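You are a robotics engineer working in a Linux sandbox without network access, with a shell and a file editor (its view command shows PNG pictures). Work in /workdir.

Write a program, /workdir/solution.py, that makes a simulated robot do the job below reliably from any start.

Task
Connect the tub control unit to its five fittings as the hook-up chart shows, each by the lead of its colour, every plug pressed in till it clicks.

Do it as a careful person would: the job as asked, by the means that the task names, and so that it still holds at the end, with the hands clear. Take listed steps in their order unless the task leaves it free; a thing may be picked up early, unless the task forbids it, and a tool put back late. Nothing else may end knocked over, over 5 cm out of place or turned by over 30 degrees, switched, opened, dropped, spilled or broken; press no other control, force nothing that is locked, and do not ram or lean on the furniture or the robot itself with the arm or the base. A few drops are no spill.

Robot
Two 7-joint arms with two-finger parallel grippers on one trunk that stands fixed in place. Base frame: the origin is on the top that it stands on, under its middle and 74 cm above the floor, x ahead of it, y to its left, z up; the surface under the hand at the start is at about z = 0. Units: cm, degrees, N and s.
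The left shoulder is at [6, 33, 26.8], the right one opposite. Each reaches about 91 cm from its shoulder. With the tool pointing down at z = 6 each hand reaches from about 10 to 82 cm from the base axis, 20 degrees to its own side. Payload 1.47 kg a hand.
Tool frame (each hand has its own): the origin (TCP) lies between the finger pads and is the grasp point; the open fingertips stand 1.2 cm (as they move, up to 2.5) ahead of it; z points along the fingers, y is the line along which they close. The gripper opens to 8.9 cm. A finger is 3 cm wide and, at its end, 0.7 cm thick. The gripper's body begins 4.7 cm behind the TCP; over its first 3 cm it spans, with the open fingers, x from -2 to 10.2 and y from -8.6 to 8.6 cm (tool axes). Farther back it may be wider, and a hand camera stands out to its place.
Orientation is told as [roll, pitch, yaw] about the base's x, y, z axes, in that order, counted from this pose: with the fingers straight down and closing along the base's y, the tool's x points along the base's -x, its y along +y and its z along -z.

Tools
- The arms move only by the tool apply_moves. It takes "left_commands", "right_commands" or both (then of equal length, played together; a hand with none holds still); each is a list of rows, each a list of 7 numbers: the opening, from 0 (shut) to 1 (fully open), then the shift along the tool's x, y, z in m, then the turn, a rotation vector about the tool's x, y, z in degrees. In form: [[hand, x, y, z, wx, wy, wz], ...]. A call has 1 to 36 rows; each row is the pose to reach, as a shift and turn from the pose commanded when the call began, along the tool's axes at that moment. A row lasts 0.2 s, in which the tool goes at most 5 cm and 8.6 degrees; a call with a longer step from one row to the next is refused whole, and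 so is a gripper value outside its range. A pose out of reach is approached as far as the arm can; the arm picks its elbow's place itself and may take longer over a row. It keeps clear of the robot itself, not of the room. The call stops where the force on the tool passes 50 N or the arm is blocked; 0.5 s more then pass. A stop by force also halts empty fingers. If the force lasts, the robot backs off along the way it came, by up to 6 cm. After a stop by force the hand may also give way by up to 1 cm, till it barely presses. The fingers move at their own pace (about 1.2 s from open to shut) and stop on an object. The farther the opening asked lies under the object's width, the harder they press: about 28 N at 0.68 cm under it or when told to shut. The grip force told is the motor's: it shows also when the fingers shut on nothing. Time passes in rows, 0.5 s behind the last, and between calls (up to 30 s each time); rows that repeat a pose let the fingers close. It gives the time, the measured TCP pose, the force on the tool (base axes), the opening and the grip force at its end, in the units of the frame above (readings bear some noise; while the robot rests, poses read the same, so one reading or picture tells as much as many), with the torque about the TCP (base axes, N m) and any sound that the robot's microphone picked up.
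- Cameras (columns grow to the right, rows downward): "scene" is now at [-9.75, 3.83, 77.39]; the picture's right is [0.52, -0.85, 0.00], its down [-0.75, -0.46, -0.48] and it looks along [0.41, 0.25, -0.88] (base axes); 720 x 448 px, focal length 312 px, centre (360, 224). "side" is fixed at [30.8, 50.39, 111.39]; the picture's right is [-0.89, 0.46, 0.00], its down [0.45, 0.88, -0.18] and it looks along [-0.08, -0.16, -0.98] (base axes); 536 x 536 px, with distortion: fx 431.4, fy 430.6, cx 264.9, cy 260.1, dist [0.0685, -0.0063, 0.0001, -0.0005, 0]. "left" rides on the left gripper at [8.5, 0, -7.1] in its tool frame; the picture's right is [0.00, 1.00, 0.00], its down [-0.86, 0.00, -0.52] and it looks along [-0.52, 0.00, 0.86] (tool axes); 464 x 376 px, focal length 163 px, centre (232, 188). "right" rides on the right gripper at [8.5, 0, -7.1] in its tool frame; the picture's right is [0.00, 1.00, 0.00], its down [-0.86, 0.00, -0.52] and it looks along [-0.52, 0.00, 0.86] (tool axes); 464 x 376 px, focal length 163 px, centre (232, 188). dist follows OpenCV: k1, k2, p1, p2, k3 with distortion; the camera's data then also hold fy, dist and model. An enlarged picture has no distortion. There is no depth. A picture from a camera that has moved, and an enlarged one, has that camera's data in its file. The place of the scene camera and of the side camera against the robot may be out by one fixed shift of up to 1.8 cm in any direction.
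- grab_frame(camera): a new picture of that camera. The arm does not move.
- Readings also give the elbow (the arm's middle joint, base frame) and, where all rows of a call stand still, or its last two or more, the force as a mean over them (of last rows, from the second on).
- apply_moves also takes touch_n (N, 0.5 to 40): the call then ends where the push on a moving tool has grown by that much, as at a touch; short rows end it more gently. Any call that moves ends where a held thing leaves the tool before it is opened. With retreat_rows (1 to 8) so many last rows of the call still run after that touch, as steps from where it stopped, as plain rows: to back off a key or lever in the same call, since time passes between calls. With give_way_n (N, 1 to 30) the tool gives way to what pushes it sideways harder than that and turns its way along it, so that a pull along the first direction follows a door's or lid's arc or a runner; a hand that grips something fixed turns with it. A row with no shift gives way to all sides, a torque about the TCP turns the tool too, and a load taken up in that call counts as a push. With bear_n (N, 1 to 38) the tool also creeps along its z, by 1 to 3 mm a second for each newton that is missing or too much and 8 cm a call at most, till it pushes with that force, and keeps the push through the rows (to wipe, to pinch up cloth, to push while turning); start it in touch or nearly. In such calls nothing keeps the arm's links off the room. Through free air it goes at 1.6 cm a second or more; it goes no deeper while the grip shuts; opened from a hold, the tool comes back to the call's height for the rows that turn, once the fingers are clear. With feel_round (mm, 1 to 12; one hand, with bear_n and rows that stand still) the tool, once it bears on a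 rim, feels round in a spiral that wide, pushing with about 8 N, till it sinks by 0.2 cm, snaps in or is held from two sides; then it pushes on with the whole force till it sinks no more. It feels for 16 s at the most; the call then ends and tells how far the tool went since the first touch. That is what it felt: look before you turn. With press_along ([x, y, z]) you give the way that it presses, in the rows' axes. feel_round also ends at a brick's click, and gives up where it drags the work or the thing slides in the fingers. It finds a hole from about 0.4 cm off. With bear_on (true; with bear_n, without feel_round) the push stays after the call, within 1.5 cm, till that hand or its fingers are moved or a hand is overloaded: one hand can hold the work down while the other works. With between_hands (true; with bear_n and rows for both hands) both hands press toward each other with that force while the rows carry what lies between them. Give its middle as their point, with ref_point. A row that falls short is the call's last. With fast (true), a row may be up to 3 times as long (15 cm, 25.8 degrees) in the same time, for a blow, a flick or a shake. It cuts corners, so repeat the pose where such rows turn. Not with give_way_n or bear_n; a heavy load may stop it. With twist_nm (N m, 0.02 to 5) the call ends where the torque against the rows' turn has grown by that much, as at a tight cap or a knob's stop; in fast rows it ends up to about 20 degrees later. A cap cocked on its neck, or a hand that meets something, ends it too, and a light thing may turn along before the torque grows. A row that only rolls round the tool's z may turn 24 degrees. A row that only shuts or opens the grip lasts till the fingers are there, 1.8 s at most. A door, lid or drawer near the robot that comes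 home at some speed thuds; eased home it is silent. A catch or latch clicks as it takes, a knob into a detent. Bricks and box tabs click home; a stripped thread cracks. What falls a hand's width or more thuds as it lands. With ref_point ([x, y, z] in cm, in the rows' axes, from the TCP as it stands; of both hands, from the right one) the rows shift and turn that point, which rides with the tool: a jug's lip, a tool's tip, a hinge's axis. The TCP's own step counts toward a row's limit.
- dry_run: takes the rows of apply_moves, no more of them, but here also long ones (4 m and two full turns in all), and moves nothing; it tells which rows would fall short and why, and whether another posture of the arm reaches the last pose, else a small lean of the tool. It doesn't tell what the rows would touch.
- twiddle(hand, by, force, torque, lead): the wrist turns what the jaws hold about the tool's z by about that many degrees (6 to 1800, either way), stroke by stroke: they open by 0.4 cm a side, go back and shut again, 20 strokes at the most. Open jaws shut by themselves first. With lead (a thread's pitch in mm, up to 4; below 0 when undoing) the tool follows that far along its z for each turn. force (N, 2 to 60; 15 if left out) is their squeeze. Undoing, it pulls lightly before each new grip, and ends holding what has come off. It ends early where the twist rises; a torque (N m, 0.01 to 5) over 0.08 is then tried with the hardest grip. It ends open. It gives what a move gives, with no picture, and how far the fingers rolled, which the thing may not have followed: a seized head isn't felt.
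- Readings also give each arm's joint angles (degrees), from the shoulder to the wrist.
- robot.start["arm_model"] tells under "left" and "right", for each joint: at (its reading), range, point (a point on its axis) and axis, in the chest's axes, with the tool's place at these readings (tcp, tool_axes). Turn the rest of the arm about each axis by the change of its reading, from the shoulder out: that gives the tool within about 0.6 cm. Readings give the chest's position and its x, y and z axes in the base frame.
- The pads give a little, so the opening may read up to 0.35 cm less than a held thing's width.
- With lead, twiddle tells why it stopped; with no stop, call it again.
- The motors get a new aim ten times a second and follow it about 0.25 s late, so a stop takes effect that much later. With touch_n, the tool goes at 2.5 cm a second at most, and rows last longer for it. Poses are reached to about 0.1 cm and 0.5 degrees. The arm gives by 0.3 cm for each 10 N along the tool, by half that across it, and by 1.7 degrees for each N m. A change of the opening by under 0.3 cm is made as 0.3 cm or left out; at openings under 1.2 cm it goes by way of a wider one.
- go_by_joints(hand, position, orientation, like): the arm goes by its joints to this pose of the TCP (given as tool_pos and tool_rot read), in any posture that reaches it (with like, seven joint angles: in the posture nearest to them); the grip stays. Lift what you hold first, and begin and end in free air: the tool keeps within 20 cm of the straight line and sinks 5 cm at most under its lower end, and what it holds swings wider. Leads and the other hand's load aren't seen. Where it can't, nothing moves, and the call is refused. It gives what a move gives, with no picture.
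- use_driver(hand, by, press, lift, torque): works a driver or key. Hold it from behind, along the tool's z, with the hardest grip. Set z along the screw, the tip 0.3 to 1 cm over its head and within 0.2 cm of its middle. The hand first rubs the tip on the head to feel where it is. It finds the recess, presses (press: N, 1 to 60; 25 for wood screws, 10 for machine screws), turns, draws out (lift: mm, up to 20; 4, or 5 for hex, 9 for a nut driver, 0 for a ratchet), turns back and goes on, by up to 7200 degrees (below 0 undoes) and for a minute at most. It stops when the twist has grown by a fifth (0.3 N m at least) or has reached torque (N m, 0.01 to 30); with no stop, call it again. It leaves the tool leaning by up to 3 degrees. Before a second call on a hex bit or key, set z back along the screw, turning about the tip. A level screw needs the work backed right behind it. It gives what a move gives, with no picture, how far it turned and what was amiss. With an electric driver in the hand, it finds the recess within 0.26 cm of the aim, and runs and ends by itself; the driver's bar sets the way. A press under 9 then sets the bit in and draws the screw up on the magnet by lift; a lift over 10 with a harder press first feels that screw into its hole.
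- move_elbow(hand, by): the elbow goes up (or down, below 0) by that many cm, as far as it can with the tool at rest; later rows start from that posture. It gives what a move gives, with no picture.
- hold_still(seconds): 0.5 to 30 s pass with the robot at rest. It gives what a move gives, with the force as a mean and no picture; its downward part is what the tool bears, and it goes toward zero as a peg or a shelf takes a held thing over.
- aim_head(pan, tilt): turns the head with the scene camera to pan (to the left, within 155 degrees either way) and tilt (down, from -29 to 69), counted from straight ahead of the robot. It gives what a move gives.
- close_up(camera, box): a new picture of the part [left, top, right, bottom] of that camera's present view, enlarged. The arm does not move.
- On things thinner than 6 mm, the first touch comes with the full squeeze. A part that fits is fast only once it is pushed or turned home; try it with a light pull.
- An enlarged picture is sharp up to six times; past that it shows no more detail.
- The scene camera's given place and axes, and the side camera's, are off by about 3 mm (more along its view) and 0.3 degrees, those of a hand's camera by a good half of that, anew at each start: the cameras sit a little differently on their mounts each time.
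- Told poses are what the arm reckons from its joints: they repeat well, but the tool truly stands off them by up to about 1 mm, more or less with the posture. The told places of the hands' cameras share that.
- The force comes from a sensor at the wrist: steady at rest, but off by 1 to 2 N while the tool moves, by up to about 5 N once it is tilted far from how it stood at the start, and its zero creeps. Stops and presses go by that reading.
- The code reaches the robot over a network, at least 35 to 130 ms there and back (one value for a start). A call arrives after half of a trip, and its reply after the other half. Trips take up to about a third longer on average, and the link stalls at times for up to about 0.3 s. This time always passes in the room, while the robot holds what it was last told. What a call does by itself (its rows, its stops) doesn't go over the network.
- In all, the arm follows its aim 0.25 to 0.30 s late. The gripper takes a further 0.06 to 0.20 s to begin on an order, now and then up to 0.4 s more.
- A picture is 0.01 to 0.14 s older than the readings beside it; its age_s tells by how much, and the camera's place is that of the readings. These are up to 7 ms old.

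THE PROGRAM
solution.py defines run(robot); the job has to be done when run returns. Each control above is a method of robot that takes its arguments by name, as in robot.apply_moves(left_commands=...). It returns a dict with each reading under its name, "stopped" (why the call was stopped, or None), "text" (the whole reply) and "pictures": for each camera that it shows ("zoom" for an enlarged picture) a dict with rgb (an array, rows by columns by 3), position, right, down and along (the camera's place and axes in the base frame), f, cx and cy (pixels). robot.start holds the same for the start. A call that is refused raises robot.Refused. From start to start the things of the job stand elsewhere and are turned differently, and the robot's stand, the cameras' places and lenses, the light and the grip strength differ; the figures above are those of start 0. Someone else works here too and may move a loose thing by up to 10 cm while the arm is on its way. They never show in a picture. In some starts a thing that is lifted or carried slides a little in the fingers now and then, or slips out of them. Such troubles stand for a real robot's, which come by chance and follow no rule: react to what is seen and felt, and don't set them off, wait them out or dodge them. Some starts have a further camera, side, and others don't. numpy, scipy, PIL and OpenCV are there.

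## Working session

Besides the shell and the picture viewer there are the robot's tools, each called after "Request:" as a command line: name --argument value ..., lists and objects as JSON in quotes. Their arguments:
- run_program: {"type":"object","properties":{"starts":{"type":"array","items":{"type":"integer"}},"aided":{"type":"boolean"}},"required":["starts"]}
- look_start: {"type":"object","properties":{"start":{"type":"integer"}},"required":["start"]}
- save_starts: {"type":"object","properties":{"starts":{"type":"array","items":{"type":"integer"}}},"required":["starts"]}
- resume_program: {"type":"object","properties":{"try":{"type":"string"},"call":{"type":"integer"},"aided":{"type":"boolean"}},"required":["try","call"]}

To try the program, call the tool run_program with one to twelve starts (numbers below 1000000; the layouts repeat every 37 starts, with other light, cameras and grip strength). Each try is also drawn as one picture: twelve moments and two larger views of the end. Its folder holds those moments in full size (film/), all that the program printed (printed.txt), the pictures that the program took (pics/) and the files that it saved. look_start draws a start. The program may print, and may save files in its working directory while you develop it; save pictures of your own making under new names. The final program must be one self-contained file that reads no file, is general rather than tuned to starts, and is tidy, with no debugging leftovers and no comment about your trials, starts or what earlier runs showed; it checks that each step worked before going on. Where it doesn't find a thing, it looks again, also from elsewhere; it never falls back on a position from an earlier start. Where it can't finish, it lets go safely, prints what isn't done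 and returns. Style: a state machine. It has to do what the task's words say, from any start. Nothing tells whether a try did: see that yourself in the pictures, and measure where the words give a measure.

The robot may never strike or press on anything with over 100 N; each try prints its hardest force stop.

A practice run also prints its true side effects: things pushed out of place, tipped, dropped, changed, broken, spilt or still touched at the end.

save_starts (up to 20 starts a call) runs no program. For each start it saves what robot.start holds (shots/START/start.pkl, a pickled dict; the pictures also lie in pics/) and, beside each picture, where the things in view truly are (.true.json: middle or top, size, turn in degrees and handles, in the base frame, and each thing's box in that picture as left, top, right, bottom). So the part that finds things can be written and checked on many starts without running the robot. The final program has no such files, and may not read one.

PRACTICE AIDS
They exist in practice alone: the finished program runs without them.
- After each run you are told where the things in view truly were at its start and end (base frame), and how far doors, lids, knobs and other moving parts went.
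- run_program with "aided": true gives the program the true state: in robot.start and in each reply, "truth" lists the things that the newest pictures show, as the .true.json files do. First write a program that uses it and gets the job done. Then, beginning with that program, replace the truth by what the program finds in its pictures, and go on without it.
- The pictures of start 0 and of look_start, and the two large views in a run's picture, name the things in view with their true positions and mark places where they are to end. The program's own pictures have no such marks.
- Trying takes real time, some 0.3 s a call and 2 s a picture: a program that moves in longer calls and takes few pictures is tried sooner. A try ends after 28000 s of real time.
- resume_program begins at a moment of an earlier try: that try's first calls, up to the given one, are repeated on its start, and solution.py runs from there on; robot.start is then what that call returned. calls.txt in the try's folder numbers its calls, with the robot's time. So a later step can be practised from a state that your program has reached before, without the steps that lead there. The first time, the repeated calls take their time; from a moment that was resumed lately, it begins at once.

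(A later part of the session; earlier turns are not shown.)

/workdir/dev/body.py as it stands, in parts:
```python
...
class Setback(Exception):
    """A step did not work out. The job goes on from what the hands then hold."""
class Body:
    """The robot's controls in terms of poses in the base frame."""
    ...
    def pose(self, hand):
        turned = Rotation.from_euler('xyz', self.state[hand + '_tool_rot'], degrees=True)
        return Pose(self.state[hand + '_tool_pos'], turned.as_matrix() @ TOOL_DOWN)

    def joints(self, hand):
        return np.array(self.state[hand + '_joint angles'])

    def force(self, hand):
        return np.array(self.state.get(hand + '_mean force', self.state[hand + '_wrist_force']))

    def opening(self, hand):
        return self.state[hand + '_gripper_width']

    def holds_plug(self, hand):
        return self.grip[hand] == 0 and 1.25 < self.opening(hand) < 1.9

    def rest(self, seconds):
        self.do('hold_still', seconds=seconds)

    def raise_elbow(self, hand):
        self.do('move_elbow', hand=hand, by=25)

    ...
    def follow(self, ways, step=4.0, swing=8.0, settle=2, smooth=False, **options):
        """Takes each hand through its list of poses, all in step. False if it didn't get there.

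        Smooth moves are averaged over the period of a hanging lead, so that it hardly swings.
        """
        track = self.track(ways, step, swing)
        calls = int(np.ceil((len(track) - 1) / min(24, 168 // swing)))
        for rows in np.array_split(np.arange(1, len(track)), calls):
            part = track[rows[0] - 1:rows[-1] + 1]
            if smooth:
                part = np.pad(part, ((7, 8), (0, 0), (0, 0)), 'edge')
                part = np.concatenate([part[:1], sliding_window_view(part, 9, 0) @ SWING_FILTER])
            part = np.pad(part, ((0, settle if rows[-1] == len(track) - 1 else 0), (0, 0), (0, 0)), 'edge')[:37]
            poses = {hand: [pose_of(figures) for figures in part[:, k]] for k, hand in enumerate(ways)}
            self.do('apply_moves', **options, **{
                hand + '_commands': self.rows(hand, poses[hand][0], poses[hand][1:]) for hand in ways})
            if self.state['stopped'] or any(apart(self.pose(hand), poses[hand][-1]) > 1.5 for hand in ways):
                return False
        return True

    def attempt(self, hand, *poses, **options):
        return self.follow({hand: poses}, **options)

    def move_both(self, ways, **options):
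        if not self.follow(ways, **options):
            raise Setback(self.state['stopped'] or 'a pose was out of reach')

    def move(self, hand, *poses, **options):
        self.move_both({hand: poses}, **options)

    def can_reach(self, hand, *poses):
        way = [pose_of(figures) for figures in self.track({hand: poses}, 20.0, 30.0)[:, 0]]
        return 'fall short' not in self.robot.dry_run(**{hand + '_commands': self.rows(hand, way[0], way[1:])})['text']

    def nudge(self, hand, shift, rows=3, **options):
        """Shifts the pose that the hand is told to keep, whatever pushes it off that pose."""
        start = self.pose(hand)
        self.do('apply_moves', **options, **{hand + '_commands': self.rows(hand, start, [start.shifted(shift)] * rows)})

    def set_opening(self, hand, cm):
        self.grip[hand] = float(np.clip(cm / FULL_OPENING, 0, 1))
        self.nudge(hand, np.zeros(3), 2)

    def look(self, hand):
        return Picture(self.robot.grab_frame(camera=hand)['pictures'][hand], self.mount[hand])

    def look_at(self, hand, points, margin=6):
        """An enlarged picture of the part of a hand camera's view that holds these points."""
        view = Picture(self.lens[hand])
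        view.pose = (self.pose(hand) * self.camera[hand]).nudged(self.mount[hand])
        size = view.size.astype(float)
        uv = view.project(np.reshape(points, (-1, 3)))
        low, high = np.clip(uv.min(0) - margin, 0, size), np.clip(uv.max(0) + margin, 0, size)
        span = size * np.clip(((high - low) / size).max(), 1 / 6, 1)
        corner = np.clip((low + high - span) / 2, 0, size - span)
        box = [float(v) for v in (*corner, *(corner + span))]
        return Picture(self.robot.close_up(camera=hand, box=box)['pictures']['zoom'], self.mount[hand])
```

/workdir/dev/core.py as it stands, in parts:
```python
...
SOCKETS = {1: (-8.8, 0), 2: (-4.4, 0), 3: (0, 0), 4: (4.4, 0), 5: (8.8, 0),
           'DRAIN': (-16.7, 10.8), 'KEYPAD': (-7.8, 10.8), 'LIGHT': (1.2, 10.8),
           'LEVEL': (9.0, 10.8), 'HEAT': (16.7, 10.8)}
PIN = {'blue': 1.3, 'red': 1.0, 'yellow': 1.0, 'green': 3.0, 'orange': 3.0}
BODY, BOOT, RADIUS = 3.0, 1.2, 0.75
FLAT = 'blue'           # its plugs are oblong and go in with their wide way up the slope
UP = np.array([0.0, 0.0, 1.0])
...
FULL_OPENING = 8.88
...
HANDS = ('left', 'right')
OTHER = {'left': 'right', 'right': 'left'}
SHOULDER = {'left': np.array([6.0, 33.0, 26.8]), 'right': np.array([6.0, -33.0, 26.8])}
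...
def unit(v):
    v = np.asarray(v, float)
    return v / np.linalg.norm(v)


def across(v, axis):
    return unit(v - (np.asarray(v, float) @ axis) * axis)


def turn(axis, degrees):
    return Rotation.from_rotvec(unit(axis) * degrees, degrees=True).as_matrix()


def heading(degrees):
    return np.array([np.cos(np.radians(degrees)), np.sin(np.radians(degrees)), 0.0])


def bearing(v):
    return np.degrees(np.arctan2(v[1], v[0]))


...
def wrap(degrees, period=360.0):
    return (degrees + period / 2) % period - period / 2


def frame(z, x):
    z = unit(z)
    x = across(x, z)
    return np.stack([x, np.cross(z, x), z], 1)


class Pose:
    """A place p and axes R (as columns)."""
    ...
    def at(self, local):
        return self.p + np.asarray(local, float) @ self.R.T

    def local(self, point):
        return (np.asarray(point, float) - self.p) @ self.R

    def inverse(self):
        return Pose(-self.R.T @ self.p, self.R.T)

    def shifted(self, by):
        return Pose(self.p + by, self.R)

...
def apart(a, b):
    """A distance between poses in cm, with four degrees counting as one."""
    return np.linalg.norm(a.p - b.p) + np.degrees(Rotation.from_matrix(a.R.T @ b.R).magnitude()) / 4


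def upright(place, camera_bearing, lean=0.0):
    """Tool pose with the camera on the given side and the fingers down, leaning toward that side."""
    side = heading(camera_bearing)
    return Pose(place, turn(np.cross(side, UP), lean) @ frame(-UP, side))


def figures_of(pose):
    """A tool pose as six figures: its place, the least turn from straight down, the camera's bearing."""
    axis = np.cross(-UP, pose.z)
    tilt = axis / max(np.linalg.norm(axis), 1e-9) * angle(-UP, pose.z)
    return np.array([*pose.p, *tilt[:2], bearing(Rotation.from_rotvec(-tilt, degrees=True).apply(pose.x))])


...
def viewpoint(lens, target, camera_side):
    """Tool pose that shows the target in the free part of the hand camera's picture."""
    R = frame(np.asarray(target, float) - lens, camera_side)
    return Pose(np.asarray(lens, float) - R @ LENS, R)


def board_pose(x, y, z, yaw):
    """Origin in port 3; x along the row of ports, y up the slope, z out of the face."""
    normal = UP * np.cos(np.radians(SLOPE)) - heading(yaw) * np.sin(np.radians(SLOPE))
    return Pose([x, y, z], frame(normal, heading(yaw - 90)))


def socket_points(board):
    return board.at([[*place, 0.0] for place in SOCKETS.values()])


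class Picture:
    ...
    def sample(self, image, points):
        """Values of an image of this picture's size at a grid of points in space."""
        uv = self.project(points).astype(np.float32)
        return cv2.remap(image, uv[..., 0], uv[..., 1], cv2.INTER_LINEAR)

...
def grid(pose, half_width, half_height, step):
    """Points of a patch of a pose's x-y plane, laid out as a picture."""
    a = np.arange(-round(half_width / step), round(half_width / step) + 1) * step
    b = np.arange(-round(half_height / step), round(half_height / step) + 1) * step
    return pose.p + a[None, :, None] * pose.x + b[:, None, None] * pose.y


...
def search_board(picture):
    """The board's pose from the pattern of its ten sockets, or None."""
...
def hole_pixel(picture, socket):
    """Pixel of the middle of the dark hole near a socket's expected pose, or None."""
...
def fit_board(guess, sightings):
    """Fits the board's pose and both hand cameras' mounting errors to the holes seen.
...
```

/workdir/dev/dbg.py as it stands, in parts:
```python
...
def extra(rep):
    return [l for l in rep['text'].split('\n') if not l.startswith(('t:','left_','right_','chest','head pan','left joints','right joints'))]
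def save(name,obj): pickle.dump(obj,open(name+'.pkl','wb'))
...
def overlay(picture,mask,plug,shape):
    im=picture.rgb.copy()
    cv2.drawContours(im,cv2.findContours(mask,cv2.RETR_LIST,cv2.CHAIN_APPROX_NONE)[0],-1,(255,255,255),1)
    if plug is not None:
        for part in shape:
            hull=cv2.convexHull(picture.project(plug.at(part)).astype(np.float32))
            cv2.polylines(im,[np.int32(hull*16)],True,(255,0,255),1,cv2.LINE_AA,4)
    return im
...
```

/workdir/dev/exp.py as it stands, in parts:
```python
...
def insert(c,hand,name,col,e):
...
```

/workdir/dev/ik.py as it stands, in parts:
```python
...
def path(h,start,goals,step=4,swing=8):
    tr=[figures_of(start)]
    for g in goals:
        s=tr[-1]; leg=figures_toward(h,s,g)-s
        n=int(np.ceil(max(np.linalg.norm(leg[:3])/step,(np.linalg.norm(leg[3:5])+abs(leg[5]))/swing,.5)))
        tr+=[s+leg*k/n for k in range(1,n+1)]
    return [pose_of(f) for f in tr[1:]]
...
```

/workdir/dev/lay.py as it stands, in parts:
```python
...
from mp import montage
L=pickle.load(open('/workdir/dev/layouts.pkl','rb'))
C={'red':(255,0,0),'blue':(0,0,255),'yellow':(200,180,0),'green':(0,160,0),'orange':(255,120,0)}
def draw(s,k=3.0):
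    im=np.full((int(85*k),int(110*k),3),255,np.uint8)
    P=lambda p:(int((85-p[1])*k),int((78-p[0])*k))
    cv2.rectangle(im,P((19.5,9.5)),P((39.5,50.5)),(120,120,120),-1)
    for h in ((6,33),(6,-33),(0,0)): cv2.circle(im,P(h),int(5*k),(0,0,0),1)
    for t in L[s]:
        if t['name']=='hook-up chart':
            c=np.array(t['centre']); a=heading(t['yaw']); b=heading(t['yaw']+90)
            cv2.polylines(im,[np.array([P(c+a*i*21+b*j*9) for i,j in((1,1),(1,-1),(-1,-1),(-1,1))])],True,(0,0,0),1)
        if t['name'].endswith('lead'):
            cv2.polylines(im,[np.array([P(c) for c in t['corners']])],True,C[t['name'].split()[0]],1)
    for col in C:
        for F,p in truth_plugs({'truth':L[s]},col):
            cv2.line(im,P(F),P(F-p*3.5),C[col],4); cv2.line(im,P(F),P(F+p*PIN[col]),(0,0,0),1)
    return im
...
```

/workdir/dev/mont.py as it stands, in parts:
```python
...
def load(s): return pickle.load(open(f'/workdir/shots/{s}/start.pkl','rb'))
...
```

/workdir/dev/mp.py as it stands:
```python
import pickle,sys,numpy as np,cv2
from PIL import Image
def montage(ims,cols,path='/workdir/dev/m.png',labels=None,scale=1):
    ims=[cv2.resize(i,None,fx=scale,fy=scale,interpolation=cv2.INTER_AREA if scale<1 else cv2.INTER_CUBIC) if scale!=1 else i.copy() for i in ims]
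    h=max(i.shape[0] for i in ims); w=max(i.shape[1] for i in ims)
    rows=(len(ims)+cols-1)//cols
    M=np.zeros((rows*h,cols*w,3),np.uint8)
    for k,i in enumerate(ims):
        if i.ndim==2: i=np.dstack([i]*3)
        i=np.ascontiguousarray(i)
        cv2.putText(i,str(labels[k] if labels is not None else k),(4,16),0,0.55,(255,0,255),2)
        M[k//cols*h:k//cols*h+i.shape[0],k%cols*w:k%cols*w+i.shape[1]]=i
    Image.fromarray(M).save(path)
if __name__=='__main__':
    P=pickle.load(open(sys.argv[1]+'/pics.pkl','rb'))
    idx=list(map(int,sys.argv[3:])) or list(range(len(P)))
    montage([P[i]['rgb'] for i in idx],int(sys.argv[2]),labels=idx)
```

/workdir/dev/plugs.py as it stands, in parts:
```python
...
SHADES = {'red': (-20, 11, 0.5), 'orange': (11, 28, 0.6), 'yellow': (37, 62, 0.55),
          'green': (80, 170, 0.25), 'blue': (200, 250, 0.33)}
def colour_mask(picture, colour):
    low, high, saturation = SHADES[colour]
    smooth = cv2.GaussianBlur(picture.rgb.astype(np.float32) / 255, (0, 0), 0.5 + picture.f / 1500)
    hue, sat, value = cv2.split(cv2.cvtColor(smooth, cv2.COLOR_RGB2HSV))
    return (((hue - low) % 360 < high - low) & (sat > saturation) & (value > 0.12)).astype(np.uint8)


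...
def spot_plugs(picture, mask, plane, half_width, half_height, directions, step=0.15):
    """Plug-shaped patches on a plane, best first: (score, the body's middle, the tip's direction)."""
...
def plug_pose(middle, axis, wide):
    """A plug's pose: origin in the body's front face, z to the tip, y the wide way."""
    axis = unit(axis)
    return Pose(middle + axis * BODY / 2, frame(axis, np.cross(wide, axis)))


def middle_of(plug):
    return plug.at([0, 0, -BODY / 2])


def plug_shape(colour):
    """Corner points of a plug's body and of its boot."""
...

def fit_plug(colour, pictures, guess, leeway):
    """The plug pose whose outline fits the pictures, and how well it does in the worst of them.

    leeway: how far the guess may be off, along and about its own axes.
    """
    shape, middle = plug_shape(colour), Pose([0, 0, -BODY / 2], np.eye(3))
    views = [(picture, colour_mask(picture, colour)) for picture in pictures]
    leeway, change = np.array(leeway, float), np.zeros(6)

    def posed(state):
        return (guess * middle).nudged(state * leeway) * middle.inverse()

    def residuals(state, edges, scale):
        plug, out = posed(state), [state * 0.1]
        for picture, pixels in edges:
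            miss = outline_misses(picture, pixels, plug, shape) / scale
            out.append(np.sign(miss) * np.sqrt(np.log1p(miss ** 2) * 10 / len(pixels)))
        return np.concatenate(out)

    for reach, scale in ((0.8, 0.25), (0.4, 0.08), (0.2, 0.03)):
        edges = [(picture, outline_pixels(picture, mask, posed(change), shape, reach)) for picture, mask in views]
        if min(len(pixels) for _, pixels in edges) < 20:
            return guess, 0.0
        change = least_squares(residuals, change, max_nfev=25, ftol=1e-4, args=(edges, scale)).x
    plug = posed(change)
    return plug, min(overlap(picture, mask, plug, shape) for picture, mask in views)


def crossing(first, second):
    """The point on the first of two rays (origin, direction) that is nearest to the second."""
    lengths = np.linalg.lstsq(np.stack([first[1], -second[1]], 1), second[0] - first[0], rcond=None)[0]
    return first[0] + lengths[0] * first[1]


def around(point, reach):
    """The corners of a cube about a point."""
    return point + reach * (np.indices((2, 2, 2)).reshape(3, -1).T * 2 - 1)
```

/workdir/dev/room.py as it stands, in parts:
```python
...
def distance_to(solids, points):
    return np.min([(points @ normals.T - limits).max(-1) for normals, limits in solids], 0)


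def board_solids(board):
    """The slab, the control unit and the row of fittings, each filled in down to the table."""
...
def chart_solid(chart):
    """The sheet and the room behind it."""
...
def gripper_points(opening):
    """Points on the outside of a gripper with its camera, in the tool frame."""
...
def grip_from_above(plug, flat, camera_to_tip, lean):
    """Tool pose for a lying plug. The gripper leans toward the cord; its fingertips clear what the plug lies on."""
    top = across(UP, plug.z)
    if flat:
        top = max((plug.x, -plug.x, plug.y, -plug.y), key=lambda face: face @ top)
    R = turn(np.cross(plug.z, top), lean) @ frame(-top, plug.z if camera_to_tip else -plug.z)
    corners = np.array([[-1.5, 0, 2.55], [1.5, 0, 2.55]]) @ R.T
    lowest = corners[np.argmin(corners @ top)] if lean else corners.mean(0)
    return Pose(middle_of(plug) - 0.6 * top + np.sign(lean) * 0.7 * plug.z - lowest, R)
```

```bash
cd /workdir; sed -i 's/+ np.sign(lean) \* 0.7 \* plug.z/- np.sign(lean) * 0.7 * plug.z/' dev/room.py
cat > dev/job.py <<'E'
from body import *
from room import *

# ---------------------------------------------------------------- the job

# Each hand watches its side of the table from its post, and keeps out of the other's way at its park.
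POST = {'left': upright([32, 62, 36], 90), 'right': upright([32, 2, 36], 90)}
PARK = {'left': upright([12, 72, 38], 90), 'right': upright([38, -35, 33], -20)}
POSTURE = {'left': [-45, -15, 0, 110, 0, 80, 45], 'right': [50, 0, 0, 100, 0, 80, -40]}
LOOKOUTS = [('left', POST['left']), ('right', POST['right']),
            ('left', upright([50, 52, 36], 90)), ('right', upright([50, 12, 36], 90)),
            ('right', upright([30, 24, 38], 90)), ('right', upright([38, -22, 36], 90)),
            ('left', upright([12, 66, 36], 90))]

# Where a lead's free plug is let hang for the other hand to take, and the side that each hand comes from.
STATION = np.array([38.0, -14.0, 19.0])
TAKES_FROM = {'left': 55, 'right': -45}
VIEWS_FROM = {'left': (90, 40), 'right': (-17, -73)}

# The side toward which the gripper leans at each socket, from the row's direction toward up the slope.
LEANS_TO = {1: 90, 2: 65, 3: 80, 4: 100, 5: 60, 'KEYPAD': 0, 'DRAIN': 30, 'LEVEL': 45, 'LIGHT': 50, 'HEAT': 35}
SETBACKS_A_LEAD = 10


def working_hold(lean=40):
    """A plug's pose in the tool frame for plugging in: it leans toward the camera and stands out past the fingers."""
    axis = np.array([np.sin(np.radians(lean)), 0, np.cos(np.radians(lean))])
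    point = np.array([0, 0, 0.9])
    front = point + (([1.5, 0, 2.5] - point) @ axis + 0.5) * axis
    return Pose(front, frame(axis, np.cross([0, 1, 0], axis)))


WORKING_HOLD = working_hold()
QUARTER_TURN = Pose([0, 0, 0], turn(UP, 90))


def tool_for(front, axis, side, hold=WORKING_HOLD):
    """Tool pose that holds a plug there, with the gripper toward the given side of it."""
    return Pose(front, frame(axis, side)) * hold.inverse()


def level_tool(place, side):
    return tool_for(np.array(place, float), -UP, heading(side))


class Hold:
    """How a plug sits in a hand: its pose in the tool frame, with y across the fingers."""

    def __init__(self, pose, working, narrow):
        self.pose, self.working, self.narrow = pose, working, narrow

    def plug(self, tool):
        return tool * self.pose * QUARTER_TURN if self.narrow else tool * self.pose


class Job:
    """A state machine: each state is a method that does one step and names the next state."""

    def __init__(self, robot):
        self.body = Body(robot)
        self.board = self.chart = None
        self.todo, self.undone = [], []
        self.held, self.seated = {}, {}
        self.setbacks = 0

    def run(self, state='survey'):
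        while state != 'done':
            try:
                state = getattr(self, state)()
            except (Setback, self.body.robot.Refused) as trouble:
                print(f'Setback in "{state}": {trouble}')
                self.setbacks += 1
                state = 'recover'

    colour = property(lambda self: self.todo[0][0])
    port = property(lambda self: self.todo[0][1])
    fitting = property(lambda self: self.todo[0][2])

    # ------------------------------------------------------------ states

    def survey(self):
        """Finds the board, and with its sockets the mounting errors of both hand cameras."""
        body, sightings = self.body, []
        body.move_both({'left': [POST['left']], 'right': [upright([30, 18, 35], 180)]})
        guess = search_board(body.look('right'))
        if guess is None:
            raise Setback('the board was not found')
        middle = board_pose(*guess).at([0, 5.4, 0])
        views = {'right': (([0, 0, 0], None), ([2, -19, 32], [0, 1, 0]), ([0, -29, 20], [0, 1, 1])),
                 'left': (([4, 18, 32], [0, 1, 0]), ([12, 8, 30], [1, 0, 0]), ([8, -12, 30], [1, -1, 0]))}
        for hand in ('right', 'left'):
            for offset, side in views[hand]:
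                if side:
                    body.move(hand, viewpoint(middle + offset, middle, side), settle=3)
                board = board_pose(*guess)
                points = socket_points(board)
                for group in ([0, 1, 2, 5, 6], [3, 4, 7, 8, 9]):
                    picture = body.look_at(hand, points[group], 12)
                    pixels = [(index, hole_pixel(picture, Pose(points[index], board.R))) for index in group]
                    sightings += [(hand, picture, index, pixel) for index, pixel in pixels if pixel is not None]
                if len(sightings) >= 4:
                    guess, mounts, misses = fit_board(guess, sightings)
            body.move(hand, upright([32, -20, 36], 90) if hand == 'right' else POST[hand])
        if len(sightings) < 24 or np.median(misses) > 0.06:
            raise Setback('the sockets were not seen well enough')
        self.board, body.mount = board_pose(*guess), mounts
        return 'read_chart'

    def read_chart(self):
        raise NotImplementedError

    def choose(self):
        """Names the next step from what the hands hold and what is plugged in."""
        self.held = {hand: hold for hand, hold in self.held.items() if self.body.holds_plug(hand)}
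        if not self.todo:
            return 'finish'
        if self.fitting in self.seated:
            self.todo.pop(0)
            self.setbacks = 0
            return 'choose'
        if self.port in self.seated:
            return 'plug_fitting' if 'right' in self.held else 'unplug'
        if len(self.held) < 2:
            return 'take' if self.held else 'pick'
        return 'plug_port' if all(hold.working for hold in self.held.values()) else 'let_hang'

    def pick(self):
        """Lifts the lead by one of its plugs, gripped from above."""
        body = self.body
        for hand in HANDS:
            self.go_to_post(hand)
        hand, plug, grip = self.find_grip()
        body.grip[hand] = 3.5 / FULL_OPENING
        pictures = []
        for place in ([*(grip.p - 5 * unit(grip.x * [1, 1, 0]))[:2], 24], [*grip.p[:2], max(grip.p[2] + 10, 15)]):
            body.move(hand, *([] if pictures else [Pose([*place[:2], 34], grip.R)]), Pose(place, grip.R), settle=3)
            pictures.append(body.look_at(hand, around(middle_of(plug), 3.0), 0))
        plug, quality = fit_plug(self.colour, pictures, plug, [0.6, 0.6, 0.6, 12, 12, 8])
        if quality < 0.7:
            raise Setback('the plug is not where it was')
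        grip = min((option for _, option in self.grips(hand, plug)), key=lambda option: apart(option, grip), default=None)
        if grip is None:
            raise Setback('there is no room round the plug')
        body.move(hand, grip.shifted(3 * UP), step=3.0)
        if not body.attempt(hand, grip, step=1.0, touch_n=6) and apart(body.pose(hand), grip) > 0.7:
            raise Setback('the fingers met something on the way down')
        body.set_opening(hand, 0)
        if not body.holds_plug(hand):
            raise Setback('the fingers did not close on the plug')
        inside = body.pose(hand).inverse() * plug
        self.held[hand] = Hold(Pose(inside.p * [1, 0, 1], frame(inside.z * [1, 0, 1], np.cross([0, 1, 0], inside.z))),
                               working=False, narrow=self.is_narrow(hand))
        body.move(hand, Pose([*grip.p[:2], 45], grip.R), step=2.5, smooth=True)
        return 'choose'

    def take(self):
        """Lets the free plug hang at the station and takes it with the other hand, ready for plugging in."""
        body, (holder,) = self.body, self.held
        taker = OTHER[holder]
        self.hang(holder)
        plug = self.see_hanging(taker)
        side = heading(TAKES_FROM[taker])
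        if self.colour == FLAT:
            side = max((plug.x, -plug.x, plug.y, -plug.y), key=lambda face: face @ side)
        side = across(side, plug.z)
        grip = tool_for(plug.p, plug.z, side)
        body.grip[taker] = 5 / FULL_OPENING
        body.move(taker, grip.shifted(4 * side - 6 * grip.z), grip.shifted(4 * side))
        body.move(taker, grip, step=1.5)
        body.set_opening(taker, 0)
        if not body.holds_plug(taker):
            raise Setback('the fingers did not close on the plug')
        self.held[taker] = Hold(WORKING_HOLD, working=True, narrow=self.is_narrow(taker))
        self.check_hold(taker)
        return 'choose'

    def let_hang(self):
        """The hand with the unfit hold lets its plug down and lets go, to take it anew."""
        body = self.body
        giver = next(hand for hand, hold in self.held.items() if not hold.working)
        holder = OTHER[giver]
        aside = heading(100 if giver == 'left' else -100)
        lowered = Pose(STATION + 14 * aside + 8 * UP, body.pose(giver).R)
        between = Pose(STATION + 17 * aside + 20 * UP, lowered.R)
        body.move_both({giver: [between, lowered], holder: [body.pose(holder).shifted(-4 * aside), self.hanger(holder)]},
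                       step=2.5, swing=6.0)
        body.set_opening(giver, 5)
        del self.held[giver]
        body.move(giver, lowered.shifted(8 * aside + 5 * UP))
        body.raise_elbow(giver)
        body.rest(6)
        return 'choose'

    def plug_port(self):
        """Both hands carry the lead to the board, and the left one plugs it into its port."""
        body, socket = self.body, self.socket(self.port)
        x, y, _ = socket.p
        body.move_both({'left': [level_tool([36, 5, 27], 30)], 'right': [level_tool([39, -14, 27], -50)]}, step=3.0)
        for hand in HANDS:
            body.raise_elbow(hand)
        body.move_both({'left': [level_tool([x + 12, y - 2, 26], 0)], 'right': [level_tool([x + 14, y - 21, 25], -60)]}, step=3.0)
        for hand in HANDS:
            body.raise_elbow(hand)
        body.move_both({'left': [self.over('left', self.port, 10)], 'right': [level_tool([x + 8, y - 19, 19], -60)]}, step=3.0)
        self.plug_in('left', self.port)
        body.move('left', Pose(body.pose('left').p + [5, 6, 14], body.pose('left').R), upright([30, 62, 38], 60), PARK['left'])
        return 'choose'

    def plug_fitting(self):
        body = self.body
        body.move('right', self.over('right', self.fitting, 10), step=3.0)
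        self.plug_in('right', self.fitting)
        body.move('right', Pose([*(body.pose('right').p[:2] - [0, 6]), 34], body.pose('right').R))
        return 'choose'

    def unplug(self):
        raise NotImplementedError

    def recover(self):
        raise NotImplementedError

    def finish(self):
        for hand in HANDS:
            self.go_to_post(hand)
        return 'done'

    # ------------------------------------------------------------ picking up

    def go_to_post(self, hand):
        body = self.body
        body.grip[hand] = 1.0
        if apart(body.pose(hand), POST[hand]) > 1:
            body.move(hand, POST[hand])
            body.raise_elbow(hand)

    def solids(self):
        return board_solids(self.board) + [chart_solid(self.chart)]

    def lying_plugs(self, picture):
        """The plugs of the present lead that a picture shows on the table or on the board."""
        mask, found = colour_mask(picture, self.colour), []
        table = Pose([*picture.pose.p[:2], RADIUS], np.eye(3))
        for score, middle, axis in spot_plugs(picture, mask, table, 36, 32, np.arange(0, 360, 12)):
            sight = np.linspace(middle + 0.5 * UP, picture.pose.p, 60)
            if distance_to(self.solids(), sight).min() > -0.5:
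                found.append((score, plug_pose(middle, axis, np.cross(UP, axis))))
        return found[:2]

    def grips(self, hand, plug):
        """The ways to grip a lying plug that keep clear of board and chart, each with its merit."""
        points, solids = gripper_points(3.5), self.solids()
        for camera_to_tip in (False, True):
            for lean in (0, 15, 30, 42, -15, -30, -42):
                grip = grip_from_above(plug, self.colour == FLAT, camera_to_tip, lean)
                outside = grip.at(points)
                room = distance_to(solids, outside[outside[:, 2] > middle_of(plug)[2] - 0.3]).min()
                roll = abs(wrap(figures_of(grip)[5] - bearing(grip.p - SHOULDER[hand])))
                if room > 0 and roll < 160 and outside[:, 2].min() > -0.3:
                    yield min(room, 2.0) - abs(lean) / 50 - max(roll - 100, 0) / 40, grip

    def find_grip(self):
        """Looks for the lead from one lookout after another. Gives the hand, the plug and the grip to use."""
        body = self.body
        for looker, lookout in LOOKOUTS:
            if apart(body.pose(looker), lookout) > 1:
                body.move(looker, lookout)
            picture, options = body.look(looker), []
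            for score, plug in self.lying_plugs(picture):
                hand = 'left' if plug.p[1] > 30 else 'right'
                if hand == looker and score > 0.6:
                    options += [(merit + score - self.clutter(picture, plug), hand, plug, grip)
                                for merit, grip in self.grips(hand, plug)]
            for _, hand, plug, grip in sorted(options, key=lambda option: -option[0])[:8]:
                if body.can_reach(hand, Pose([*grip.p[:2], 34], grip.R), grip):
                    return hand, plug, grip
            self.go_to_post(looker)
        raise Setback(f'no {self.colour} plug was found within reach')

    def clutter(self, picture, plug):
        """How much of other leads lies where the fingers would go."""
        points = grid(Pose(middle_of(plug), frame(UP, plug.z)), 1.8, 2.6, 0.1)
        others = sum(colour_mask(picture, colour) for colour in SHADES if colour != self.colour)
        return picture.sample(others.astype(np.float32), points).sum() * 0.1 ** 2 * 2

    def is_narrow(self, hand):
        return self.colour == FLAT and self.body.opening(hand) < 1.6

    # ------------------------------------------------------------ changing holds

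    def hanger(self, hand):
        """The pose from which a hand's lead hangs with its free plug at the station."""
        hold = self.held[hand]
        side = -35 if hand == 'right' else 50 if hold.working else -50
        tool = upright([0, 0, 0], side, 20 if hold.working else 15)
        cord = -tool.R @ hold.pose.z
        return tool.shifted(STATION - 6.8 * unit(cord * [1, 1, 0]) + (23 if hold.working else 28) * UP)

    def hang(self, holder):
        body, goal = self.body, self.hanger(holder)
        taker, start = OTHER[holder], body.pose(holder)
        if apart(start, goal) < 2:
            return
        if taker == 'right':
            body.move(taker, PARK[taker])
            body.raise_elbow(taker)
        way = [upright([34, 55, 54], 30, 15)] * int(start.p[1] > 45) + [upright([35, 15, 54], -30, 15)] * int(start.p[1] > 22)
        body.move(holder, *way, goal, step=3.0, swing=6.0, smooth=True)
        if taker == 'left':
            body.move(taker, upright([36, 22, 38], 60))

    def see_hanging(self, taker):
        """The pose of the hanging plug, from two sides."""
        body, holder = self.body, OTHER[taker]
        middle, pictures, rays = STATION, [], []
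        body.grip[taker] = 1.0
        for side, back in zip(VIEWS_FROM[taker], (16, 13)):
            tool = level_tool(middle - UP * BODY / 2, side)
            body.move(taker, tool.shifted(-back * tool.z), settle=4)
            picture = body.look(taker)
            mask, out = colour_mask(picture, self.colour), unit((picture.pose.p - middle) * [1, 1, 0])
            spots = [spot for near in (-4, 0, 4) for spot in spot_plugs(
                picture, mask, Pose(middle + near * out, frame(out, np.cross(UP, out))), 11, 10, np.arange(-130, -49, 10))]
            if not spots:
                raise Setback('the hanging plug was not seen')
            _, middle, axis = max(spots, key=lambda spot: spot[0])
            rays.append((picture.pose.p, unit(middle - picture.pose.p)))
            pictures.append(body.look_at(taker, [middle + 4 * UP, middle - 4 * UP]))
        middle = crossing(*rays)
        wide = self.held[holder].plug(body.pose(holder)).y
        wide = bearing(wide) if abs(wide[2]) < 0.5 or not self.held[holder].narrow else bearing(body.pose(holder).x)
        plug, quality = max((fit_plug(self.colour, pictures, plug_pose(middle, axis, heading(wide + roll)), [1, 1, 1, 25, 25, 20])
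                             for roll in ((0, -30, 30) if self.colour == FLAT else (0,))), key=lambda fit: fit[1])
        if quality < 0.8:
            body.rest(6)
            raise Setback('the hanging plug was not seen well enough')
        return plug

    def check_hold(self, hand):
        """Measures with the hand's own camera how its plug sits."""
        body, hold = self.body, self.held[hand]
        tool = body.pose(hand)
        expected = hold.plug(tool)
        picture = body.look_at(hand, expected.at([[0, 0, 2.5], [0, 0, -5]]), 10)
        leeway = [0.01, 0.5, 0.5, 10, 0.1, 0.1] if hold.narrow else [0.5, 0.01, 0.5, 0.1, 10, 0.1]
        plug, quality = fit_plug(self.colour, [picture], expected, leeway)
        return plug, quality

    # ------------------------------------------------------------ plugging in

    def socket(self, name):
        return Pose(self.board.at([*SOCKETS[name], 0]), self.board.R)

    def over(self, hand, name, height):
        """The tool pose that holds a hand's plug with its front face that high over a socket."""
        socket, lean = self.socket(name), LEANS_TO[name]
        if self.colour == FLAT and self.held[hand].narrow != (lean == 90):
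            lean += 90
        return tool_for(socket.at([0, 0, height]), -socket.z, socket.R @ heading(lean), self.held[hand].pose)

    def plug_in(self, hand, name):
        """Finds the hole, presses the plug in till it clicks, and lets go."""
        body, socket, hold, pin = self.body, self.socket(name), self.held[hand], PIN[self.colour]

        def height():
            return socket.local(hold.plug(body.pose(hand)).p)[2]

        def push():
            return (body.force(hand) - at_rest) @ socket.R

        body.move(hand, self.over(hand, name, pin + 0.9), step=2.0, settle=3)
        self.check_hold(hand)
        body.move(hand, self.over(hand, name, pin + 0.6), settle=4)
        at_rest, body.sounds = body.force(hand), []
        body.attempt(hand, self.over(hand, name, 0.4), step=0.25, touch_n=4)
        if height() > pin - 0.25:
            body.nudge(hand, np.zeros(3), 10, bear_n=8, feel_round=4, press_along=[float(v) for v in hold.pose.z])
        body.rest(0.5)
        while not body.sounds and push()[2] < 40 and height() > -0.6:
            body.nudge(hand, socket.R @ [*(0.012 * push()[:2]), -0.2])
        clicked = bool(body.sounds)
        body.nudge(hand, socket.R @ (push() * [0.015, 0.015, 0.025]))
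        if not clicked:
            raise Setback('the plug did not click')
        self.seated[name] = self.colour
        body.set_opening(hand, 2.8)
        del self.held[hand]
        tool = body.pose(hand)
        side = across(-tool.z, socket.z)
        body.move(hand, tool.shifted(1.5 * socket.z + 2 * side), tool.shifted(7 * socket.z + 6 * side), step=1.5)
E
cat > dev/harness.py <<'E'
"""Practice harness: logs, checkpoints, overlays."""
import sys,pickle,time,os,traceback,re
import job
from job import *
from dbg import *
LAY=pickle.load(open('/workdir/dev/layouts.pkl','rb'))
class Proxy:
    def __init__(s,robot,n=0): s.__dict__.update(r=robot,n=n,Refused=robot.Refused,start=robot.start,log=open('log.txt','w'),last=None,truth=None)
    def __getattr__(s,name):
        f=getattr(s.r,name)
        def call(**kw):
            s.n+=1
            try: rep=f(**kw)
            except s.Refused as e:
                print(s.n,name,'REFUSED',e,file=s.log,flush=True); raise
            if rep.get('truth'): s.truth=rep['truth']
            line='%d %s'%(s.n,name)
            if 't' in rep and 'left_tool_pos' in rep:
                hs=[h for h in HANDS if h+'_commands' in kw or kw.get('hand')==h]
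                line+=' t%.1f'%rep['t']
                for h in hs:
                    line+=' | %s n%d p%s F%s w%.2f q%s'%(h[0],len(kw.get(h+'_commands',[])),np.round(rep[h+'_tool_pos'],2).tolist(),np.round(rep.get(h+'_mean force',rep[h+'_wrist_force']),1).tolist(),rep[h+'_gripper_width'],[round(x) for x in rep[h+'_joint angles']])
            ex=[l[:260] for l in extra(rep) if l.strip() and not l.startswith(('picture','Picture'))] if name not in('grab_frame','close_up','move_elbow') else []
            print(line,' '.join(ex).replace('\n',' '),file=s.log,flush=True)
            return rep
        return call
def setup(robot,resume=None):
    N=0
    if resume:
        st=pickle.load(open(resume,'rb')); N=st['n']
        robot.start['pictures']=st['body']['lens']
    P=Proxy(robot,N); J=Job(P); state='survey'
    if resume:
        J.__dict__.update(st['job']); J.body.__dict__.update(st['body']); state=st['state']
        if 'left_tool_pos' in robot.start: J.body.state=robot.start
    D={'pics':[]}; T0=time.time()
    def say(*a): print(*a); print('   #',*a,file=P.log,flush=True)
    J.__dict__['say']=say
    def checkpoint(state):
        b={k:v for k,v in J.body.__dict__.items() if k!='robot'}
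        b['state']={k:v for k,v in b['state'].items() if k not in('pictures','truth')}
        os.makedirs('ck',exist_ok=True)
        pickle.dump(dict(n=P.n,state=state,body=b,job={k:v for k,v in J.__dict__.items() if k!='body' and not callable(v)}),open('ck/%d.pkl'%P.n,'wb'))
    def wrap_state(name):
        f=getattr(J,name)
        def g():
            checkpoint(name); say('[%d t%.0f r%.0f]'%(P.n,J.body.state['t'],time.time()-T0),name,J.todo[0][0] if J.todo else '')
            try: return f()
            except Setback as e:
                print('   # SETBACK',e,file=P.log,flush=True); raise
        J.__dict__[name]=g
    for name in STATES:
        if hasattr(J,name): wrap_state(name)
    fit0=job.fit_plug
    def fit(colour,pictures,guess,leeway,*a,**k):
        plug,q=fit0(colour,pictures,guess,leeway,*a,**k)
        who=sys._getframe(1).f_code.co_name
        d=guess.inverse()*plug
        print('   # fit',len(D['pics']),who,colour,'q%.2f'%q,'mid',middle_of(plug),'ax',plug.z,'wide %.0f'%bearing(plug.y),'d',middle_of(d)+[0,0,1.5],Rotation.from_matrix(d.R).as_rotvec(degrees=True).round(0),file=P.log,flush=True)
        for p in pictures: D['pics'].append(('%d %s %.2f'%(P.n,who[:8],q),p,None,plug,colour,guess))
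        return plug,q
    job.fit_plug=fit
    return J,P,D,state
STATES=['survey','read_chart','pick','take','let_hang','plug_port','plug_fitting','unplug','recover','finish','inspect','give_up']
def start_number():
    return int(re.search(r'start(\d+)',os.path.basename(os.getcwd())).group(1))
def true_chart(J):
    t=[t for t in LAY[start_number()%37] if t['name']=='hook-up chart']
    c,yaw=(t[0]['centre'],t[0]['yaw']) if t else ([60,30,13.4],-90)
    f=heading(yaw-90); n=f*np.cos(np.radians(27))+UP*np.sin(np.radians(27))
    J.chart=Pose(np.array(c)+f*2.2,frame(n,heading(yaw)))
    J.todo=[('blue',1,'KEYPAD'),('red',2,'DRAIN'),('green',3,'LEVEL'),('yellow',4,'LIGHT'),('orange',5,'HEAT')]
def go(robot,resume=None,patch=None):
    J,P,D,state=setup(robot,resume)
    if patch: patch(J,P,D)
    try: J.run(state)
    except Exception: traceback.print_exc(file=sys.stdout)
    finally:
        save('D',D); print('END n',P.n,'t',J.body.state['t'],'seated',list(J.seated))
E
cat > solution.py <<'E'
import sys
sys.path.insert(0,'/workdir/dev')
from harness import *
def patch(J,P,D):
    def read_chart():
        b=J.body
        b.move('right',viewpoint([37,24,54],[57,29,13],[1,0,0])); D['chart']=b.look('right')
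        true_chart(J); return 'choose'
    J.read_chart=read_chart
def run(robot): go(robot,None,patch)
E
cat > dev/vd.py <<'E'
import sys,pickle
sys.path.insert(0,'/workdir/dev')
from plugs import *
from dbg import *
from mp import montage
D=pickle.load(open(sys.argv[1]+'/D.pkl','rb'))['pics']
idx=list(map(int,sys.argv[3:])) or range(len(D))
ims=[]
for i in idx:
    d=D[i]
    if len(d)<4: ims.append(d[1].rgb if hasattr(d[1],'rgb') else d[1])
    else: ims.append(overlay(d[1],colour_mask(d[1],d[4]),d[3],plug_shape(d[4])))
cols=int(sys.argv[2])
montage(ims,cols,labels=['%d:%s'%(i,D[i][0]) for i in idx],scale=min(1,3.2/cols))
E
python3 -c "
import sys; sys.path.insert(0,'dev'); import harness"
```

```text
(no output)
```

Request:
run_program --starts '[0]'

```text
start 0: the program ran to its end; ended at 89 s after 48 calls; force stops 0; side effects: ctl blue lead a is still touched; ctl blue lead b is still touched; picture: runs/023_start0/film.png
truly, at the start (base frame, cm): red lead middle [47.4, 72.2, 0.3]; red plug middle [41.7, 63.5, 0.7], turned 166.0 degrees; red plug middle [48.2, 61.8, 0.7], turned 166.0 degrees; blue lead middle [33.0, 69.2, 0.3]; blue plug middle [30.0, 59.0, 0.8], turned -178.0 degrees; blue plug middle [36.8, 59.3, 0.8], turned -178.0 degrees; yellow lead middle [15.7, 67.5, 0.3]; yellow plug middle [8.6, 59.8, 0.7], turned 156.0 degrees; yellow plug middle [14.8, 57.1, 0.7], turned 156.0 degrees; green lead middle [16.9, -4.7, 0.3]; green plug middle [10.9, 5.1, 0.8], turned 14.0 degrees; green plug middle [17.5, 6.8, 0.8], turned 14.0 degrees; orange lead middle [42.8, -7.1, 0.3]; orange plug middle [40.3, 4.0, 0.8], turned -4.0 degrees; orange plug middle [47.1, 3.5, 0.8], turned -4.0 degrees; hook-up chart middle [60.0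, 30.8, 13.4], turned -97.0 degrees
truly, at the end (base frame, cm): red lead middle [47.4, 72.2, 0.3]; red plug middle [41.7, 63.5, 0.7], turned 166.0 degrees; red plug middle [48.2, 61.8, 0.7], turned 166.0 degrees; blue lead middle [38.1, -15.2, 33.3]; blue plug middle [39.6, -14.6, 15.7], turned -121.0 degrees; blue plug middle [34.1, -9.2, 45.2], turned 40.0 degrees; yellow lead middle [15.7, 67.5, 0.3]; yellow plug middle [8.6, 59.8, 0.7], turned 156.0 degrees; yellow plug middle [14.8, 57.1, 0.7], turned 156.0 degrees; green lead middle [16.9, -4.7, 0.3]; green plug middle [10.9, 5.1, 0.8], turned 14.0 degrees; green plug middle [17.5, 6.8, 0.8], turned 14.0 degrees; orange lead middle [42.8, -7.1, 0.3]; orange plug middle [40.3, 4.0, 0.8], turned -4.0 degrees; orange plug middle [47.1, 3.5, 0.8], turned -4.0 degrees
[0 t0 r0] survey 
[23 t34 r53] pick blue
[35 t57 r100] take blue
Setback in "take": the fingers did not close on the plug
[48 t89 r193] recover blue
Traceback (most recent call last):
  File "/workdir/dev/harness.py", line 76, in go
    try: J.run(state)
         ~~~~~^^^^^^^
  File "/workdir/dev/job.py", line 69, in run
    state = getattr(self, state)()
  File "/workdir/dev/harness.py", line 48, in g
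    try: return f()
                ~^^
  File "/workdir/dev/job.py", line 220, in recover
    raise NotImplementedError
NotImplementedError
END n 48 t 88.8 seated []
```

```bash
cd /workdir; sed -n '22,$p' runs/023_start0/log.txt | cut -c1-260; python3 dev/vd.py runs/023_start0 4 0 1 2 3; uptime
```

```text
21 apply_moves t30.4 | l n22 p[32.13, 61.94, 36.07] F[-0.1, 0.2, -0.1] w8.88 q[-59, -17, 9, 112, 3, 85, 39] 
22 apply_moves t34.4 | r n17 p[32.4, 25.26, 43.92] F[0.2, 0.2, 0.5] w8.88 q[52, 32, 43, 50, -47, 94, 82] 
23 grab_frame 
   # [23 t34 r53] pick blue
24 apply_moves t38.7 | r n17 p[32.16, 2.05, 35.97] F[0.0, -0.3, -0.1] w8.88 q[3, -12, 44, 104, 8, 84, -44] 
25 move_elbow t39.6 | r n0 p[32.16, 2.04, 35.97] F[0.1, 0.0, 0.0] w8.88 q[3, -12, 44, 104, 8, 84, -44] 
26 grab_frame 
27 dry_run every row is in reach
28 apply_moves t42.8 | l n9 p[37.42, 54.22, 23.98] F[0.2, 0.2, -0.4] w3.52 q[-56, -19, 20, 133, 7, 65, 56] 
29 close_up 
30 apply_moves t44.8 | l n6 p[36.89, 59.1, 15.01] F[0.2, 0.3, -0.4] w3.52 q[-58, -7, 18, 138, 2, 49, 54] 
31 close_up 
   # fit 0 pick blue q0.94 mid [36.77 59.31  0.92] ax [ 0.04 -1.    0.02] wide 2 d [-0.17 -0.12 -0.18] [ 4. -1. -0.]
32 apply_moves t46.8 | l n6 p[36.8, 59.32, 5.89] F[0.1, 0.1, -0.3] w3.52 q[-57, 6, 16, 141, -2, 34, 53] 
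33 apply_moves t49.0 | l n6 p[36.78, 59.37, 2.82] F[-0.1, 0.0, -0.3] w3.52 q[-56, 12, 15, 142, -4, 28, 55] 
34 apply_moves t50.7 | l n2 p[36.78, 59.37, 2.82] F[-0.1, -0.1, -0.1] w1.72 q[-56, 12, 15, 142, -5, 28, 54] 
35 apply_moves t56.8 | l n27 p[36.65, 59.42, 44.99] F[-0.0, 0.1, -0.6] w1.72 q[-60, -9, 16, 90, 3, 100, 49] 
   # [35 t57 r100] take blue
36 apply_moves t60.6 | r n16 p[38.13, -35.02, 32.98] F[0.2, -0.3, 0.0] w8.88 q[-31, -33, 20, 128, 11, 84, 4] 
37 move_elbow t61.8 | r n0 p[38.14, -35.01, 32.98] F[-0.1, -0.1, 0.1] w8.88 q[-17, -31, 10, 128, 5, 82, 11] 
38 apply_moves t67.7 | l n26 p[34.36, 40.72, 54.07] F[0.1, -0.2, -0.2] w1.72 q[-44, -34, 13, 96, 13, 105, -19] 
39 apply_moves t73.9 | l n28 p[33.79, -8.79, 47.24] F[-0.1, -0.2, -0.2] w1.72 q[-40, -27, 71, 84, 30, 90, -13] 
40 apply_moves t76.6 | r n10 p[48.42, -17.17, 33.09] F[0.1, 0.1, 0.3] w8.88 q[-5, 28, 22, 68, 13, 119, 38] 
41 grab_frame 
42 close_up 
43 apply_moves t80.7 | r n16 p[40.6, -22.53, 25.91] F[-0.0, 0.1, -0.2] w8.88 q[-18, -13, 11, 130, 38, 84, 54] 
44 grab_frame 
45 close_up 
   # fit 2 <genexpr> blue q0.84 mid [ 39.52 -14.35  15.79] ax [-0.    0.08 -1.  ] wide -125 d [-0.2   0.01 -0.23] [  3.  -3. -14.]
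   # fit 4 <genexpr> blue q0.85 mid [ 39.58 -14.54  15.86] ax [ 0.02  0.01 -1.  ] wide 166 d [ 0.03  0.09 -0.3 ] [ 1. -1. 24.]
   # fit 6 <genexpr> blue q0.84 mid [ 39.52 -14.35  15.79] ax [-0.    0.08 -1.  ] wide -125 d [-0.18 -0.09 -0.23] [ 4. -2. 16.]
46 apply_moves t85.3 | r n17 p[43.92, -15.65, 17.82] F[0.0, 0.1, -0.4] w5.00 q[-5, 21, 22, 102, 12, 92, 28] 
47 apply_moves t86.9 | r n5 p[40.18, -14.69, 17.78] F[-0.3, 0.0, -0.0] w5.00 q[-5, 15, 23, 110, 15, 89, 28] 
48 apply_moves t88.8 | r n2 p[40.12, -14.75, 17.78] F[-0.1, -0.1, 0.0] w2.08 q[-5, 15, 23, 110, 15, 89, 28] 
   # SETBACK the fingers did not close on the plug
   # [48 t89 r193] recover blue
 02:56:46 up  4:52,  0 users,  load average: 0.08, 0.02, 0.01
```

View /workdir/dev/m.png

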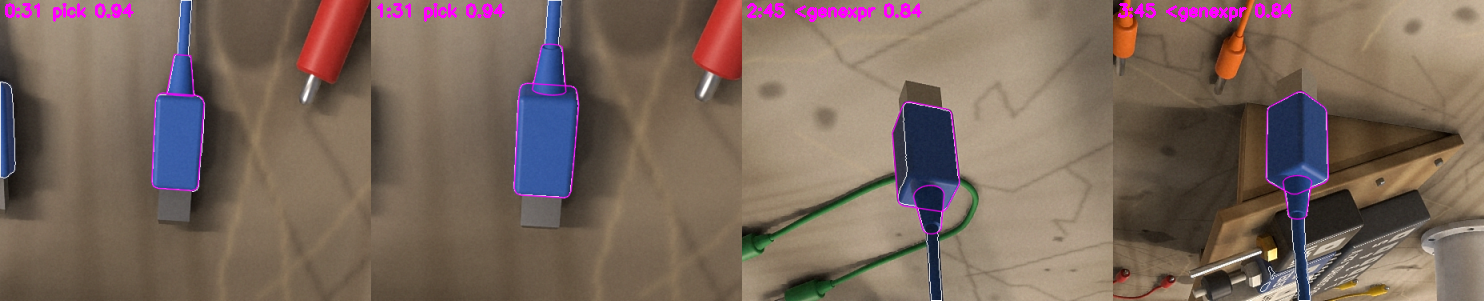

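```bash
cd /workdir; python3 - <<'E'
import sys,pickle
sys.path.insert(0,'dev')
from plugs import *
from mp import montage
np.set_printoptions(precision=2,suppress=True,linewidth=200)
D=pickle.load(open('runs/023_start0/D.pkl','rb'))
p=D['pics'][2][1]; q=D['pics'][3][1]
sm=cv2.GaussianBlur(p.rgb,(0,0),1)
print(sm[200,178:280:6].T)
ims=[]
for x in (p,q):
    f=cv2.GaussianBlur(x.rgb.astype(np.float32),(0,0),1)
    c=(f[...,2]-f[...,0])/(f[...,2]+f[...,0]+20)
    ims+=[x.rgb,np.uint8(np.clip(128+c*300,0,255))]
ims+=[D['chart'].rgb]
montage(ims,5,scale=0.7)
E
```

```text
[[181 178  91  49  49  26  28  28  29  26  27  25  26  28  28  39 177]
 [163 160  84  52  53  36  38  40  43  36  38  37  40  41  38  44 161]
 [139 138  82  67  67  57  64  67  70  66  67  65  68  68  67  58 136]]
```

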